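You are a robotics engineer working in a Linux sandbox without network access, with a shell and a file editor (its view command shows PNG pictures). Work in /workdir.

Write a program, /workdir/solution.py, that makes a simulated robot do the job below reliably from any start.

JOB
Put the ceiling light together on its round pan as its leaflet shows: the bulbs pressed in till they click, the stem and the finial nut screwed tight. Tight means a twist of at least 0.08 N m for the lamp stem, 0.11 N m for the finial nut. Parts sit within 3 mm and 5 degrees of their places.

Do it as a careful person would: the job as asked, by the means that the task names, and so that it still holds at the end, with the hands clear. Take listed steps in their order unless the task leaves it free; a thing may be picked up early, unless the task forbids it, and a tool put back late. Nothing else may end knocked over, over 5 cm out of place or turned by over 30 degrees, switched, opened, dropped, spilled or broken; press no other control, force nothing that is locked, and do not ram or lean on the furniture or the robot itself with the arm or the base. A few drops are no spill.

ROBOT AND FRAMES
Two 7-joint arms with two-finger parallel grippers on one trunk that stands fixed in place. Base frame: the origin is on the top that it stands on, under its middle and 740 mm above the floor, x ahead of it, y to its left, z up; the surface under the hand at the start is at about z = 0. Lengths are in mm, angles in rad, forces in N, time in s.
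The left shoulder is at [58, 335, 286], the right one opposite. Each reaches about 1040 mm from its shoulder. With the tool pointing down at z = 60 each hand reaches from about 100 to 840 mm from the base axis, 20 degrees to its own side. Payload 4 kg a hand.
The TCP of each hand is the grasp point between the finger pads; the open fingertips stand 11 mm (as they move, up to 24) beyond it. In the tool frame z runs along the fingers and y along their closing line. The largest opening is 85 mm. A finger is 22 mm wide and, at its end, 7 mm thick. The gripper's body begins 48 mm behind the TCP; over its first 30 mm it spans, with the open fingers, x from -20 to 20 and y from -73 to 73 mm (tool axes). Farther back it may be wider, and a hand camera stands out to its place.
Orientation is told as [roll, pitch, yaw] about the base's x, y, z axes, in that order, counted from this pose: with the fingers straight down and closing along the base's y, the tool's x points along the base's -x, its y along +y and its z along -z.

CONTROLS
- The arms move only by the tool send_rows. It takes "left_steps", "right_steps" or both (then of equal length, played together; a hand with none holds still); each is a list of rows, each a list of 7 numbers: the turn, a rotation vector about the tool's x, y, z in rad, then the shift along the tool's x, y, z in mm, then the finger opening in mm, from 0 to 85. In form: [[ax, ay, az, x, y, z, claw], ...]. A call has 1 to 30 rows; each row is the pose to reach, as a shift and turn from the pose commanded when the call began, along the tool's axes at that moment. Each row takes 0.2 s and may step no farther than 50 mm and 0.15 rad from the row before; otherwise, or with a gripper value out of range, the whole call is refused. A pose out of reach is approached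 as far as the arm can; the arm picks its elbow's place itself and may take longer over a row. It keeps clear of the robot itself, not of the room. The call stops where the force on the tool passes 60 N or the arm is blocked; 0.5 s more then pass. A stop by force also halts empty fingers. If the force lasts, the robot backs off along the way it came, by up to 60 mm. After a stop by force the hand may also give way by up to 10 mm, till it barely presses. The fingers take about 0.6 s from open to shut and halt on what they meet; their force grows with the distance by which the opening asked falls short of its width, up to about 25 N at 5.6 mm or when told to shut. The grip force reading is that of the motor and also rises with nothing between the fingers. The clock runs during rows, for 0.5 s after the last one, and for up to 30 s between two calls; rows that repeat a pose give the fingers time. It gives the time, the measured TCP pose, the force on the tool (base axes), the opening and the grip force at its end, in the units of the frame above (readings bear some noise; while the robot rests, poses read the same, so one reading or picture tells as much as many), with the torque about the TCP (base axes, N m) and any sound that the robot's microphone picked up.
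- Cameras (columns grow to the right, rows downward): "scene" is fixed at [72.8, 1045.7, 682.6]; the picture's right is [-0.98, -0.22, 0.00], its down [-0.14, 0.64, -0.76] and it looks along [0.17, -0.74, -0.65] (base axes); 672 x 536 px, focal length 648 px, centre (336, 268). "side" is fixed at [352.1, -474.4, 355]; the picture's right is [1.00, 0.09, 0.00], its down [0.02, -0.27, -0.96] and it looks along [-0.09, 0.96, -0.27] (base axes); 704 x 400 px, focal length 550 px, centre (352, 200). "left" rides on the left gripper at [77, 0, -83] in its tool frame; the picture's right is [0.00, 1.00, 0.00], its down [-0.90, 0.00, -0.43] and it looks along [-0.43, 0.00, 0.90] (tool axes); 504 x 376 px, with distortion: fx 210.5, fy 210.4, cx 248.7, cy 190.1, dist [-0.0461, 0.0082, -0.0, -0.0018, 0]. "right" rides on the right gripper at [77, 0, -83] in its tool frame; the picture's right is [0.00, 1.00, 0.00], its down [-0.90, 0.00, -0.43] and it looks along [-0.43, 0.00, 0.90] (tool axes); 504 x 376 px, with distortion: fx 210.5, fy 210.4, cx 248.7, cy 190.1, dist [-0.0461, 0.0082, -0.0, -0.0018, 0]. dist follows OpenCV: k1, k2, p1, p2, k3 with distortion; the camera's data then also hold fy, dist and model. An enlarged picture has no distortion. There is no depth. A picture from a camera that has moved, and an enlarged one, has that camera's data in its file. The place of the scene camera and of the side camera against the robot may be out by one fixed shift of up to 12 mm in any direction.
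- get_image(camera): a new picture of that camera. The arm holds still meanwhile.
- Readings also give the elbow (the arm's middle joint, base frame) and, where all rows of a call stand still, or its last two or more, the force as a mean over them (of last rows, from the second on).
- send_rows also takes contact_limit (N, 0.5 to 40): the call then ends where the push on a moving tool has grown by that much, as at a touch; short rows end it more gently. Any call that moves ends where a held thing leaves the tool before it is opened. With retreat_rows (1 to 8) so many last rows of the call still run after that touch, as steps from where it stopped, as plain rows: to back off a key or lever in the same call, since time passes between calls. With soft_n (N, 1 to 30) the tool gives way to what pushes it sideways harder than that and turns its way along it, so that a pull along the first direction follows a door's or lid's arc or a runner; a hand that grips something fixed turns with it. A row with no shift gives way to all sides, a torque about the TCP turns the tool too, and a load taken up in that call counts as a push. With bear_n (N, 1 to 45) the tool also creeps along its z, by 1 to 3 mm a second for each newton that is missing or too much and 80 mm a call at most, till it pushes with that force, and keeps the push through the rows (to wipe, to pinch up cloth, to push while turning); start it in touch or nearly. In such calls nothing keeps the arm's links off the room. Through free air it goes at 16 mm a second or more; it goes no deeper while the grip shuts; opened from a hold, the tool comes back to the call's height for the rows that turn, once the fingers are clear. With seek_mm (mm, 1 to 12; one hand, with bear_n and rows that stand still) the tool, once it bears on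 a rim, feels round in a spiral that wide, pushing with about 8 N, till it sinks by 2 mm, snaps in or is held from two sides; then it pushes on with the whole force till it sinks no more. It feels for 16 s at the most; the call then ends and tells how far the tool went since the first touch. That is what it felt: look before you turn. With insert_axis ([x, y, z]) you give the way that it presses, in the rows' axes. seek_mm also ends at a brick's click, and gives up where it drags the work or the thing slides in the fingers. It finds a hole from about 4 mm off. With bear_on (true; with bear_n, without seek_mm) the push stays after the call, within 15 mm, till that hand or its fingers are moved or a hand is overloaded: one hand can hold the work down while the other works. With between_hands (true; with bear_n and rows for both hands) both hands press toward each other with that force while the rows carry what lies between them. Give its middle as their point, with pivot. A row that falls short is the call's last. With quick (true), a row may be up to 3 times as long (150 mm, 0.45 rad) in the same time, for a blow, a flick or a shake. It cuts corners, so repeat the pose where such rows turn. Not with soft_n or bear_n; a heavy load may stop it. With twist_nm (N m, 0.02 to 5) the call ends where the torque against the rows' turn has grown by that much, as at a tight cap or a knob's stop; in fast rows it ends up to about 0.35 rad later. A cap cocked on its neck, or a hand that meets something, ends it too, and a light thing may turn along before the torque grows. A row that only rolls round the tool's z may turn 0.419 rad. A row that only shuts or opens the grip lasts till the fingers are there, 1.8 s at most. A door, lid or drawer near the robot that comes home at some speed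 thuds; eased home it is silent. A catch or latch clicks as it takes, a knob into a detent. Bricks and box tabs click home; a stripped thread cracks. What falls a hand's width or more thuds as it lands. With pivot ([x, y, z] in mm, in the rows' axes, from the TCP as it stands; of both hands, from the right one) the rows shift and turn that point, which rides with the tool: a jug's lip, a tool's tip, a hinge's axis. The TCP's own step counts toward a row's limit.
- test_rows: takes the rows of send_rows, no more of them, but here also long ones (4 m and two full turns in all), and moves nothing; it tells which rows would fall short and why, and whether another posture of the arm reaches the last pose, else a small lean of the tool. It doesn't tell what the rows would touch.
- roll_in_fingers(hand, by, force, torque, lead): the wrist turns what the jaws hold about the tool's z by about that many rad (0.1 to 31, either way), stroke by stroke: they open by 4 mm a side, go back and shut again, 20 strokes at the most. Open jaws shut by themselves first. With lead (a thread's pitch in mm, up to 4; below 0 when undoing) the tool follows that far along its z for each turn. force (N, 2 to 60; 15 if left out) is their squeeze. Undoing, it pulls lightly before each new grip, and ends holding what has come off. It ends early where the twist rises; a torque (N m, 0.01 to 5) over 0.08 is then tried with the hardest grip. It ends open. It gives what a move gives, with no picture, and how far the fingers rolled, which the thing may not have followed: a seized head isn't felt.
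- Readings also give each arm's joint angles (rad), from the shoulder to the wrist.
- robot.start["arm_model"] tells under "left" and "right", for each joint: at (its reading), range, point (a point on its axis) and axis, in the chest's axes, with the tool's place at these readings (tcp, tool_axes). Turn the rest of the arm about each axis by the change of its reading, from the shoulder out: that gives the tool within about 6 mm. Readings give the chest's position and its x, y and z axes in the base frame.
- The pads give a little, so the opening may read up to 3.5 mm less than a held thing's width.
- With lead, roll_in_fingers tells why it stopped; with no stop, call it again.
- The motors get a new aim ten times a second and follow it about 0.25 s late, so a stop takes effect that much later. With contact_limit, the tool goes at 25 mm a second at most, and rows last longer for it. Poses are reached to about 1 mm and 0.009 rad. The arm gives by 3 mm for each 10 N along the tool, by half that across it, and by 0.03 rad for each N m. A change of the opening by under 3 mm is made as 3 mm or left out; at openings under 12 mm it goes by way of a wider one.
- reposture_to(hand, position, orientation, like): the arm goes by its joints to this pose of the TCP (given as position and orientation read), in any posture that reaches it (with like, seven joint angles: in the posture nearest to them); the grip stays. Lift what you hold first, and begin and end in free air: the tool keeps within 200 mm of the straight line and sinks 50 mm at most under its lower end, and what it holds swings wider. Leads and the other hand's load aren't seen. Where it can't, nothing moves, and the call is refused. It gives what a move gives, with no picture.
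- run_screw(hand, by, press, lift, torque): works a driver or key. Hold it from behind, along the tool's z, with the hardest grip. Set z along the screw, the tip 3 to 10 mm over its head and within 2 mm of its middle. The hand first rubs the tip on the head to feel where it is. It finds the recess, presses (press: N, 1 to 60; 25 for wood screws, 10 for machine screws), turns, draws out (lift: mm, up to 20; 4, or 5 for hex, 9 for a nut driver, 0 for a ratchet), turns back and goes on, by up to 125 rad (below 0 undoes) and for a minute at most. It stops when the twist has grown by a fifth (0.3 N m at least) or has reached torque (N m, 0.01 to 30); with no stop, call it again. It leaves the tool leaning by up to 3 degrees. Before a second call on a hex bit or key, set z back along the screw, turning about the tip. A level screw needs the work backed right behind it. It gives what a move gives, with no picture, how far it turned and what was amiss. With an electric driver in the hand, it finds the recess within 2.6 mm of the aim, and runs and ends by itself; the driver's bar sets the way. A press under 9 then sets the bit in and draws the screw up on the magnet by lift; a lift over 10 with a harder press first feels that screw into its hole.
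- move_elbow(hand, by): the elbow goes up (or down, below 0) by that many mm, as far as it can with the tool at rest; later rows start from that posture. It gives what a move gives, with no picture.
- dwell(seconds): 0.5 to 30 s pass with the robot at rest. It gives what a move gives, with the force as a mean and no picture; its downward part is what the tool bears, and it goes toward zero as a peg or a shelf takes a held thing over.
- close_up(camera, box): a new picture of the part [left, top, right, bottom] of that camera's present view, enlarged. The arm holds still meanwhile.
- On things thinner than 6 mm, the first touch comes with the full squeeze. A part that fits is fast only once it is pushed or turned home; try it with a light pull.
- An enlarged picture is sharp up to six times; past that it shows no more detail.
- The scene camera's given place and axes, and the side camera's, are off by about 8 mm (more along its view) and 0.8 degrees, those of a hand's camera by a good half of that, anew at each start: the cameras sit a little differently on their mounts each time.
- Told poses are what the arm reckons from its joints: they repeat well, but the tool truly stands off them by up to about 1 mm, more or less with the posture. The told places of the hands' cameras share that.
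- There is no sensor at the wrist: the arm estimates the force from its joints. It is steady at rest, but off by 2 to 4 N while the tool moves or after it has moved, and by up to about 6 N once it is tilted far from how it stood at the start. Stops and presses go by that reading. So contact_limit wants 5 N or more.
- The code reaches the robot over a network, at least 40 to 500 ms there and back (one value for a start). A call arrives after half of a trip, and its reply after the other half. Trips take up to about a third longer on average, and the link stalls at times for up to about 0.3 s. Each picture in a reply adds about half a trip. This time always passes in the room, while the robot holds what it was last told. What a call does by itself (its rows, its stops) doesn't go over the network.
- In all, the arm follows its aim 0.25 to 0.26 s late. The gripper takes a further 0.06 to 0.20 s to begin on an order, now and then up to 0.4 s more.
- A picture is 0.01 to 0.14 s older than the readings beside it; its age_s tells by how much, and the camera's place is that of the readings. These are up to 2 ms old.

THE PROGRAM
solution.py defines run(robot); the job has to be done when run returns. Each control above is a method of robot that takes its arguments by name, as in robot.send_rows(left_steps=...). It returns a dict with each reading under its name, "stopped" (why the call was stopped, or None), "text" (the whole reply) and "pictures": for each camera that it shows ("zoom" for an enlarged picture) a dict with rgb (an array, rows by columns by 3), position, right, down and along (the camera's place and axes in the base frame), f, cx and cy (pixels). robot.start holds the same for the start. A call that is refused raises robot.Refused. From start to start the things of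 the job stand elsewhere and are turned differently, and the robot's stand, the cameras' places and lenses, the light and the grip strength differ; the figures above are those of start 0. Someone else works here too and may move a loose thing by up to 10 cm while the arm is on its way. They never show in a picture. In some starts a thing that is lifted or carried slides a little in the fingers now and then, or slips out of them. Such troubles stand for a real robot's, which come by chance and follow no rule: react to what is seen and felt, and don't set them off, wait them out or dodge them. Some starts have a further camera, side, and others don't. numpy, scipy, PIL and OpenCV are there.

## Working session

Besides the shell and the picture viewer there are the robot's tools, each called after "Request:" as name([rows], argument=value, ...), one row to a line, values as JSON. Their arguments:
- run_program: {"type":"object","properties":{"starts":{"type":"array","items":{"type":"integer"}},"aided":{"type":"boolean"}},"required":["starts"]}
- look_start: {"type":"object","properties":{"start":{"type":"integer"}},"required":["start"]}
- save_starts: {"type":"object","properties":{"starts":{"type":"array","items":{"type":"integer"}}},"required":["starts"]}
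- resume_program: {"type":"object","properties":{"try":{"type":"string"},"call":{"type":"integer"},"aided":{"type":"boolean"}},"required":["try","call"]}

Start 0 reads:
t: 0.0
left_position: [452.6, 600.7, 270.5]
left_orientation: [0.0, 0.0, 0.002]
left_ft_force: [0.0, 0.0, 0.0]
left_ft_torque: [0.0, 0.0, 0.0]
left_width: 85.1
left_gripper_force: 0.0
left_joint angles: [-0.325, 0.443, 0.436, 1.436, -0.188, 1.302, -2.368]
left_elbow: [232.0, 394.2, 665.0]
right_position: [376.1, 20.6, 245.5]
right_orientation: [0.001, -0.002, 0.002]
right_ft_force: [0.0, 0.0, 0.0]
right_ft_torque: [0.0, 0.0, 0.0]
right_width: 85.1
right_gripper_force: 0.0
right_joint angles: [0.82, 0.436, -0.019, 1.499, 0.009, 1.204, 2.3]
right_elbow: [184.7, -204.2, 666.9]
chest position: [0.1, 0.1, 285.9]
chest axes: [[1.0, 0.0004, 0.0], [-0.0004, 1.0, 0.0], [0.0, 0.0, 1.0]]
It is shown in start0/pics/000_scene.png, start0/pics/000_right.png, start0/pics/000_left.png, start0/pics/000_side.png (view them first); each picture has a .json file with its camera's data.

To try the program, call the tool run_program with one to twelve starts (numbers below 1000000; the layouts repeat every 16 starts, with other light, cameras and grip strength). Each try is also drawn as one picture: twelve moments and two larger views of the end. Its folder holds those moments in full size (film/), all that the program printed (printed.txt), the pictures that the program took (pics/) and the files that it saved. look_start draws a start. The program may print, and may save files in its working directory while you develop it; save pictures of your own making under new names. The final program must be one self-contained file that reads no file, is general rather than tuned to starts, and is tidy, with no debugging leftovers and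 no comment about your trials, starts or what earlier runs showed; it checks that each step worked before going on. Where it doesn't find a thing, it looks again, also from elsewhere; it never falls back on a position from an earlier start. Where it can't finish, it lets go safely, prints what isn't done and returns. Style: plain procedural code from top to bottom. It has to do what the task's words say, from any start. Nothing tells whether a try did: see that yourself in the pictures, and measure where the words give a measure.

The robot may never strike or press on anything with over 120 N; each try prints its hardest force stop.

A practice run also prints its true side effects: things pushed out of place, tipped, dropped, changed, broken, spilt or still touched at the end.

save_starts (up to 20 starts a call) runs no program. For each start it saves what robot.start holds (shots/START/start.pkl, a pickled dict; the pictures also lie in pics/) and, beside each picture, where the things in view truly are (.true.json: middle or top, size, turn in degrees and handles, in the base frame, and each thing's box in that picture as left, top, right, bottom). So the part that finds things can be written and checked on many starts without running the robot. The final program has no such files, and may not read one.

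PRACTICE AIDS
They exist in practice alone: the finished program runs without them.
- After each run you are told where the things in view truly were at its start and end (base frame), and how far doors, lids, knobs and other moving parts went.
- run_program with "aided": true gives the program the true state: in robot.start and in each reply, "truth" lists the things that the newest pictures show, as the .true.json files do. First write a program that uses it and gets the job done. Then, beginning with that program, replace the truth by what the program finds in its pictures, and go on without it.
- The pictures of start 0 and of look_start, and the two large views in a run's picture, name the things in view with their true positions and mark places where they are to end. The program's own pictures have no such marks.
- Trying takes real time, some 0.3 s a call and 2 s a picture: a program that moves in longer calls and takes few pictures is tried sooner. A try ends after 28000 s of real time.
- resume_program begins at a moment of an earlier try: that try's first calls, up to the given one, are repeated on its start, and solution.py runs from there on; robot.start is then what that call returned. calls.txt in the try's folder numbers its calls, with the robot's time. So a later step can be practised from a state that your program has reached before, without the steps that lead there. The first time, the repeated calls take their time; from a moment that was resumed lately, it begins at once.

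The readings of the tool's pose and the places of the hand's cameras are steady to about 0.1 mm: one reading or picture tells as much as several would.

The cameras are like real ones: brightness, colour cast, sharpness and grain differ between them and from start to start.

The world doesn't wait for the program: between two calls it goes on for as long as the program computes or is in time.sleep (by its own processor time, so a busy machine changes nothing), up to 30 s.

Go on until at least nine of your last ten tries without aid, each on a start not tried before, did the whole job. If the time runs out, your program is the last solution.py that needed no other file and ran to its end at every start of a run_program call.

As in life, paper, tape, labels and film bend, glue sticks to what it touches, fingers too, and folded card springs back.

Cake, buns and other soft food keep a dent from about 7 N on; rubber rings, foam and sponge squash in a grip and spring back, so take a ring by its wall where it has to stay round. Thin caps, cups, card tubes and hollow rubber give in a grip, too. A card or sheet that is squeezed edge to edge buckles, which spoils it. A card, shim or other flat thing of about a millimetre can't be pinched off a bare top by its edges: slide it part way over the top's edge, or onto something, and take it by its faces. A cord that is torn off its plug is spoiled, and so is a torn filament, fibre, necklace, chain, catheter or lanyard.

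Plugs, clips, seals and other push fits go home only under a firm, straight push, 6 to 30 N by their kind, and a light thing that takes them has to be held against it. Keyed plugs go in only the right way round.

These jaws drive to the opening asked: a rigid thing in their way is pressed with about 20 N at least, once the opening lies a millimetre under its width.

```bash
cd /workdir; ls -laR . | head -50; for f in start0/pics/*.json; do echo $f; cat $f; echo; done; nproc; free -g; python3 -c "import cv2, scipy, numpy; print(cv2.__version__, scipy.__version__, numpy.__version__)"; pip list 2>/dev/null
```

```text
.:
total 16
drwxr-xr-x  4 agent agent 4096 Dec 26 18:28 .
drwxr-xr-x 22 root  root  4096 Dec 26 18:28 ..
drwxr-xr-x  2 agent agent 4096 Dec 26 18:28 pics
drwxr-xr-x  3 agent agent 4096 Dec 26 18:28 start0

./pics:
total 8
drwxr-xr-x 2 agent agent 4096 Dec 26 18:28 .
drwxr-xr-x 4 agent agent 4096 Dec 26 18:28 ..

./start0:
total 12
drwxr-xr-x 3 agent agent 4096 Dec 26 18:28 .
drwxr-xr-x 4 agent agent 4096 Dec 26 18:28 ..
drwxr-xr-x 2 agent agent 4096 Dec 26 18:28 pics

./start0/pics:
total 1388
drwxr-xr-x 2 agent agent   4096 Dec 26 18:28 .
drwxr-xr-x 3 agent agent   4096 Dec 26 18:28 ..
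-rw-r--r-- 1 agent agent    269 Jan  1  1970 000_left.json
-rw-r--r-- 1 agent agent 214458 Jan  1  1970 000_left.png
-rw-r--r-- 1 agent agent    265 Jan  1  1970 000_right.json
-rw-r--r-- 1 agent agent 265367 Jan  1  1970 000_right.png
-rw-r--r-- 1 agent agent    196 Jan  1  1970 000_scene.json
-rw-r--r-- 1 agent agent 549193 Jan  1  1970 000_scene.png
-rw-r--r-- 1 agent agent    192 Jan  1  1970 000_side.json
-rw-r--r-- 1 agent agent 358367 Jan  1  1970 000_side.png
start0/pics/000_left.json
{"position": [376.0, 600.5, 353.4], "right": [-0.0016, 1.0, 0.0001], "down": [0.9029, 0.0013, 0.4301], "along": [0.4301, 0.0009, -0.9029], "f": 210.5, "cx": 248.7, "cy": 190.1, "fy": 210.4, "dist": [-0.0461, 0.0082, -0.0, -0.0018, 0], "model": "radial", "age_s": 0.015}
start0/pics/000_right.json
{"position": [299.0, 20.9, 328.3], "right": [-0.0019, 1.0, 0.0021], "down": [0.902, 0.0008, 0.4317], "along": [0.4317, 0.0028, -0.902], "f": 210.5, "cx": 248.7, "cy": 190.1, "fy": 210.4, "dist": [-0.0461, 0.0082, -0.0, -0.0018, 0], "model": "radial", "age_s": 0.03}
start0/pics/000_scene.json
{"position": [72.8, 1045.7, 682.6], "right": [-0.9754, -0.2203, 0.0], "down": [-0.1435, 0.6357, -0.7585], "along": [0.1671, -0.7399, -0.6517], "f": 648.1, "cx": 336.0, "cy": 268.0, "age_s": 0.022}
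start0/pics/000_side.json
{"position": [352.1, -474.4, 355.0], "right": [0.9957, 0.093, 0.0], "down": [0.0249, -0.2668, -0.9634], "along": [-0.0896, 0.9593, -0.268], "f": 549.5, "cx": 352.0, "cy": 200.0, "age_s": 0.04}
2
               total        used        free      shared  buff/cache   available
Mem:               3           0           3           0           0           3
Swap:              0           0           0
4.12.0 1.16.1 2.3.5
```

View /workdir/start0/pics/000_scene.png

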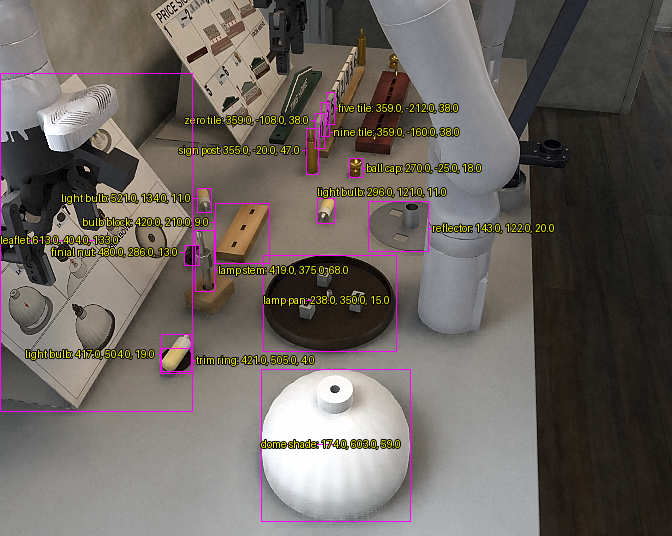

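View /workdir/start0/pics/000_right.png

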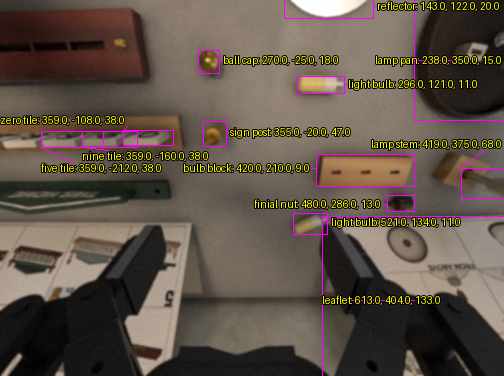

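View /workdir/start0/pics/000_left.png

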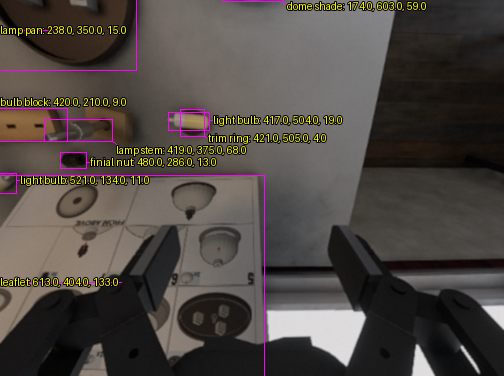

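View /workdir/start0/pics/000_side.png

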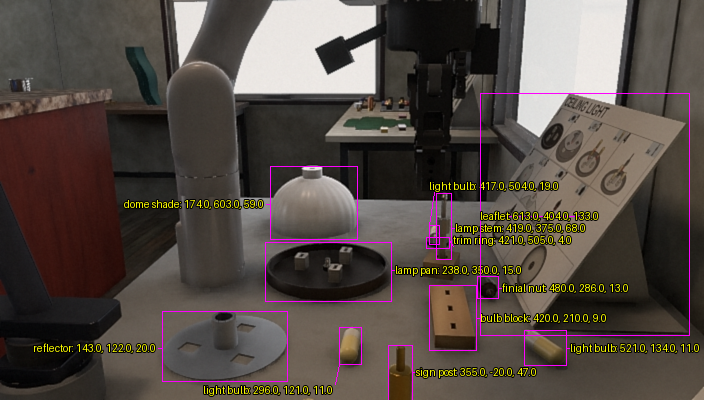

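Request:
save_starts(starts=[0,1,2,3,4,5,6,7,8,9,10,11,12,13,14,15])

```text
shots/0: start.pkl, pics/000_scene.true.json, pics/000_right.true.json, pics/000_left.true.json, pics/000_side.true.json
shots/1: start.pkl, pics/000_scene.true.json, pics/000_right.true.json, pics/000_left.true.json, pics/000_side.true.json
shots/2: start.pkl, pics/000_scene.true.json, pics/000_right.true.json, pics/000_left.true.json, pics/000_side.true.json
shots/3: start.pkl, pics/000_scene.true.json, pics/000_right.true.json, pics/000_left.true.json, pics/000_side.true.json
shots/4: start.pkl, pics/000_scene.true.json, pics/000_right.true.json, pics/000_left.true.json, pics/000_side.true.json
shots/5: start.pkl, pics/000_scene.true.json, pics/000_right.true.json, pics/000_left.true.json, pics/000_side.true.json
shots/6: start.pkl, pics/000_scene.true.json, pics/000_right.true.json, pics/000_left.true.json, pics/000_side.true.json
shots/7: start.pkl, pics/000_scene.true.json, pics/000_right.true.json, pics/000_left.true.json, pics/000_side.true.json
shots/8: start.pkl, pics/000_scene.true.json, pics/000_right.true.json, pics/000_left.true.json, pics/000_side.true.json
shots/9: start.pkl, pics/000_scene.true.json, pics/000_right.true.json, pics/000_left.true.json, pics/000_side.true.json
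shots/10: start.pkl, pics/000_scene.true.json, pics/000_right.true.json, pics/000_left.true.json, pics/000_side.true.json
shots/11: start.pkl, pics/000_scene.true.json, pics/000_right.true.json, pics/000_left.true.json, pics/000_side.true.json
shots/12: start.pkl, pics/000_scene.true.json, pics/000_right.true.json, pics/000_left.true.json, pics/000_side.true.json
shots/13: start.pkl, pics/000_scene.true.json, pics/000_right.true.json, pics/000_left.true.json, pics/000_side.true.json
shots/14: start.pkl, pics/000_scene.true.json, pics/000_right.true.json, pics/000_left.true.json, pics/000_side.true.json
shots/15: start.pkl, pics/000_scene.true.json, pics/000_right.true.json, pics/000_left.true.json, pics/000_side.true.json
```

```bash
cd /workdir; ls shots/0 shots/0/pics; cat shots/0/pics/000_scene.true.json; echo; python3 -c "
import pickle
s=pickle.load(open('shots/0/start.pkl','rb'))
for k,v in s.items():
    if k!='pictures': print(k,':',v)
for k,v in s['pictures'].items(): print(k,{a:(b if a!='rgb' else b.shape) for a,b in v.items()})
"
```

```text
shots/0:
pics
start.pkl

shots/0/pics:
000_left.json
000_left.png
000_left.true.json
000_right.json
000_right.png
000_right.true.json
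000_scene.json
000_scene.png
000_scene.true.json
000_side.json
000_side.png
000_side.true.json
{"time_s": 0.0, "things": [{"name": "lamp pan", "centre": [238.0, 350.0, 15.0], "size": [200.0, 200.0, 30.0], "yaw": -96.0, "tilt": 0, "foot_top_z": [0.0, 30.0], "box": [263, 255, 396, 351]}, {"name": "reflector", "centre": [143.0, 122.0, 20.0], "size": [146.0, 146.0, 40.0], "yaw": 164.0, "tilt": 0, "foot_top_z": [0.0, 40.0], "box": [368, 201, 428, 251]}, {"name": "dome shade", "centre": [174.0, 603.0, 59.0], "size": [176.0, 176.0, 118.0], "yaw": 10.0, "tilt": 0, "foot_top_z": [0.0, 118.0], "box": [261, 369, 410, 521]}, {"name": "trim ring", "centre": [421.0, 505.0, 4.0], "size": [42.0, 40.0, 8.0], "yaw": -91.0, "tilt": 0, "foot_top_z": [0.0, 8.0], "box": [160, 348, 192, 373]}, {"name": "light bulb", "centre": [417.0, 504.0, 19.0], "size": [21.0, 21.0, 61.0], "yaw": 83.0, "tilt": 90, "foot_top_z": [8.0, 29.0], "box": [161, 334, 191, 371]}, {"name": "light bulb", "centre": [521.0, 134.0, 11.0], "size": [21.0, 21.0, 61.0], "yaw": -31.0, "tilt": 90, "foot_top_z": [0.0, 21.0], "box": [197, 188, 211, 212]}, {"name": "light bulb", "centre": [296.0, 121.0, 11.0], "size": [21.0, 21.0, 61.0], "yaw": -180.0, "tilt": 90, "foot_top_z": [-2.0, 24.0], "box": [317, 198, 334, 223]}, {"name": "lamp stem", "centre": [419.0, 375.0, 68.0], "size": [23.0, 22.0, 124.0], "yaw": -105.0, "tilt": 0, "foot_top_z": [6.0, 131.0], "box": [195, 230, 214, 291]}, {"name": "finial nut", "centre": [480.0, 286.0, 13.0], "size": [27.0, 25.0, 39.0], "yaw": 6.0, "tilt": 90, "foot_top_z": [0.0, 25.0], "box": [184, 245, 199, 265]}, {"name": "sign post", "centre": [355.0, -20.0, 47.0], "size": [22.0, 21.0, 93.0], "yaw": -90.0, "tilt": 0, "foot_top_z": [0.0, 93.0], "box": [306, 128, 318, 174]}, {"name": "zero tile", "centre":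 [359.0, -108.0, 38.0], "size": [42.0, 9.0, 66.0], "yaw": -90.0, "tilt": 0, "foot_top_z": [5.0, 71.0], "box": [315, 113, 324, 148]}, {"name": "ball cap", "centre": [270.0, -25.0, 18.0], "size": [25.0, 25.0, 36.0], "yaw": -90.0, "tilt": 0, "foot_top_z": [0.0, 36.0], "box": [349, 158, 362, 177]}, {"name": "nine tile", "centre": [359.0, -160.0, 38.0], "size": [42.0, 9.0, 66.0], "yaw": -90.0, "tilt": 0, "foot_top_z": [5.0, 71.0], "box": [321, 102, 329, 136]}, {"name": "bulb block", "centre": [420.0, 210.0, 9.0], "size": [144.0, 48.0, 18.0], "yaw": -90.0, "tilt": 0, "foot_top_z": [0.0, 18.0], "box": [215, 203, 269, 263]}, {"name": "five tile", "centre": [359.0, -212.0, 38.0], "size": [42.0, 9.0, 66.0], "yaw": -90.0, "tilt": 0, "foot_top_z": [5.0, 71.0], "box": [326, 92, 334, 124]}, {"name": "leaflet", "centre": [613.0, 404.0, 133.0], "size": [420.0, 193.0, 265.0], "yaw": -89.0, "tilt": 0, "foot_top_z": [0.0, 265.0], "box": [0, 73, 192, 411]}]}
stopped : None
text : t: 0.0
left_position: [452.6, 600.7, 270.5]
left_orientation: [0.0, 0.0, 0.002]
left_ft_force: [0.0, 0.0, 0.0]
left_ft_torque: [0.0, 0.0, 0.0]
left_width: 85.1
left_gripper_force: 0.0
left_joint angles: [-0.325, 0.443, 0.436, 1.436, -0.188, 1.302, -2.368]
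left_elbow: [232.0, 394.2, 665.0]
right_position: [376.1, 20.6, 245.5]
right_orientation: [0.001, -0.002, 0.002]
right_ft_force: [0.0, 0.0, 0.0]
right_ft_torque: [0.0, 0.0, 0.0]
right_width: 85.1
right_gripper_force: 0.0
right_joint angles: [0.82, 0.436, -0.019, 1.499, 0.009, 1.204, 2.3]
right_elbow: [184.7, -204.2, 666.9]
chest position: [0.1, 0.1, 285.9]
chest axes: [[1.0, 0.0004, 0.0], [-0.0004, 1.0, 0.0], [0.0, 0.0, 1.0]]
t : 0.0
left_position : [452.6, 600.7, 270.5]
left_orientation : [0.0, 0.0, 0.002]
left_ft_force : [0.0, 0.0, 0.0]
left_ft_torque : [0.0, 0.0, 0.0]
left_width : 85.1
left_gripper_force : 0.0
left_joint angles : [-0.325, 0.443, 0.436, 1.436, -0.188, 1.302, -2.368]
left_elbow : [232.0, 394.2, 665.0]
right_position : [376.1, 20.6, 245.5]
right_orientation : [0.001, -0.002, 0.002]
right_ft_force : [0.0, 0.0, 0.0]
right_ft_torque : [0.0, 0.0, 0.0]
right_width : 85.1
right_gripper_force : 0.0
right_joint angles : [0.82, 0.436, -0.019, 1.499, 0.009, 1.204, 2.3]
right_elbow : [184.7, -204.2, 666.9]
chest position : [0.1, 0.1, 285.9]
chest axes : [[1.0, 0.0004, 0.0], [-0.0004, 1.0, 0.0], [0.0, 0.0, 1.0]]
arm_model : {'left': {'at': [-0.32376, 0.44384, 0.43651, 1.4371, -0.18937, 1.30254, -2.36876], 'range': [[-3.05433, 3.05433], [-2.19911, 2.19911], [-3.05433, 3.05433], [0.03491, 2.53073], [-3.05433, 3.05433], [-2.04204, 2.04204], [-3.05433, 3.05433]], 'point': [[60.0, 330.0, -128.3], [58.3, 335.1, 0.0], [141.9, 369.9, 190.0], [231.7, 393.9, 378.9], [379.7, 529.6, 322.4], [452.9, 600.8, 294.3], [452.9, 600.7, 126.8]], 'axis': [[0.0, 0.0, -1.0], [-0.3181, 0.948, 0.0], [0.4072, 0.1366, 0.9031], [-0.6503, 0.7377, 0.1816], [0.6899, 0.6735, -0.2654], [-0.6985, 0.7156, 0.0001], [-0.0004, -0.0002, -1.0]], 'slides': [False, False, False, False, False, False, False],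 'tcp': [452.9, 600.7, -15.2], 'tool_axes': [[-1.0, -0.0006, 0.0004], [-0.0006, 1.0, -0.0002], [-0.0004, -0.0002, -1.0]]}, 'right': {'at': [0.82118, 0.43633, -0.02007, 1.49959, 0.0089, 1.20358, 2.30017], 'range': [[-3.05433, 3.05433], [-2.19911, 2.19911], [-3.05433, 3.05433], [0.03491, 2.53073], [-3.05433, 3.05433], [-2.04204, 2.04204], [-3.05433, 3.05433]], 'point': [[60.0, -330.0, -128.3], [63.9, -333.7, 0.0], [129.2, -272.9, 190.7], [185.0, -203.6, 381.4], [309.9, -54.0, 307.1], [375.6, 19.9, 269.3], [375.7, 20.3, 101.8]], 'axis': [[0.0, 0.0, 1.0], [-0.7319, 0.6814, 0.0], [-0.288, -0.3093, -0.9063], [-0.7441, 0.668, 0.0085], [-0.6217, -0.6971, 0.357], [-0.7463, 0.6656, 0.0001], [-0.0014, -0.0017, 1.0]], 'slides': [False, False, False, False, False, False, False], 'tcp': [375.9, 20.6, -40.2], 'tool_axes': [[-1.0, -0.001, -0.0014], [-0.001, 1.0, 0.0017], [0.0014, 0.0017, -1.0]]}}
scene {'position': array([  72.8, 1045.7,  682.6]), 'right': array([-0.9754, -0.2203,  0.    ]), 'down': array([-0.1435,  0.6357, -0.7585]), 'along': array([ 0.1671, -0.7399, -0.6517]), 'f': 648.1, 'cx': 336.0, 'cy': 268.0, 'age_s': 0.022, 'rgb': (536, 672, 3)}
right {'position': array([299. ,  20.9, 328.3]), 'right': array([-0.0019,  1.    ,  0.0021]), 'down': array([9.020e-01, 8.000e-04, 4.317e-01]), 'along': array([ 0.4317,  0.0028, -0.902 ]), 'f': 210.5, 'cx': 248.7, 'cy': 190.1, 'fy': 210.4, 'dist': array([-0.0461,  0.0082, -0.    , -0.0018,  0.    ]), 'model': 'radial', 'age_s': 0.03, 'rgb': (376, 504, 3)}
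left {'position': array([376. , 600.5, 353.4]), 'right': array([-1.6e-03,  1.0e+00,  1.0e-04]), 'down': array([0.9029, 0.0013, 0.4301]), 'along': array([ 4.301e-01,  9.000e-04, -9.029e-01]), 'f': 210.5, 'cx': 248.7, 'cy': 190.1, 'fy': 210.4, 'dist': array([-0.0461,  0.0082, -0.    , -0.0018,  0.    ]), 'model': 'radial', 'age_s': 0.015, 'rgb': (376, 504, 3)}
side {'position': array([ 352.1, -474.4,  355. ]), 'right': array([0.9957, 0.093 , 0.    ]), 'down': array([ 0.0249, -0.2668, -0.9634]), 'along': array([-0.0896,  0.9593, -0.268 ]), 'f': 549.5, 'cx': 352.0, 'cy': 200.0, 'age_s': 0.04, 'rgb': (400, 704, 3)}
```

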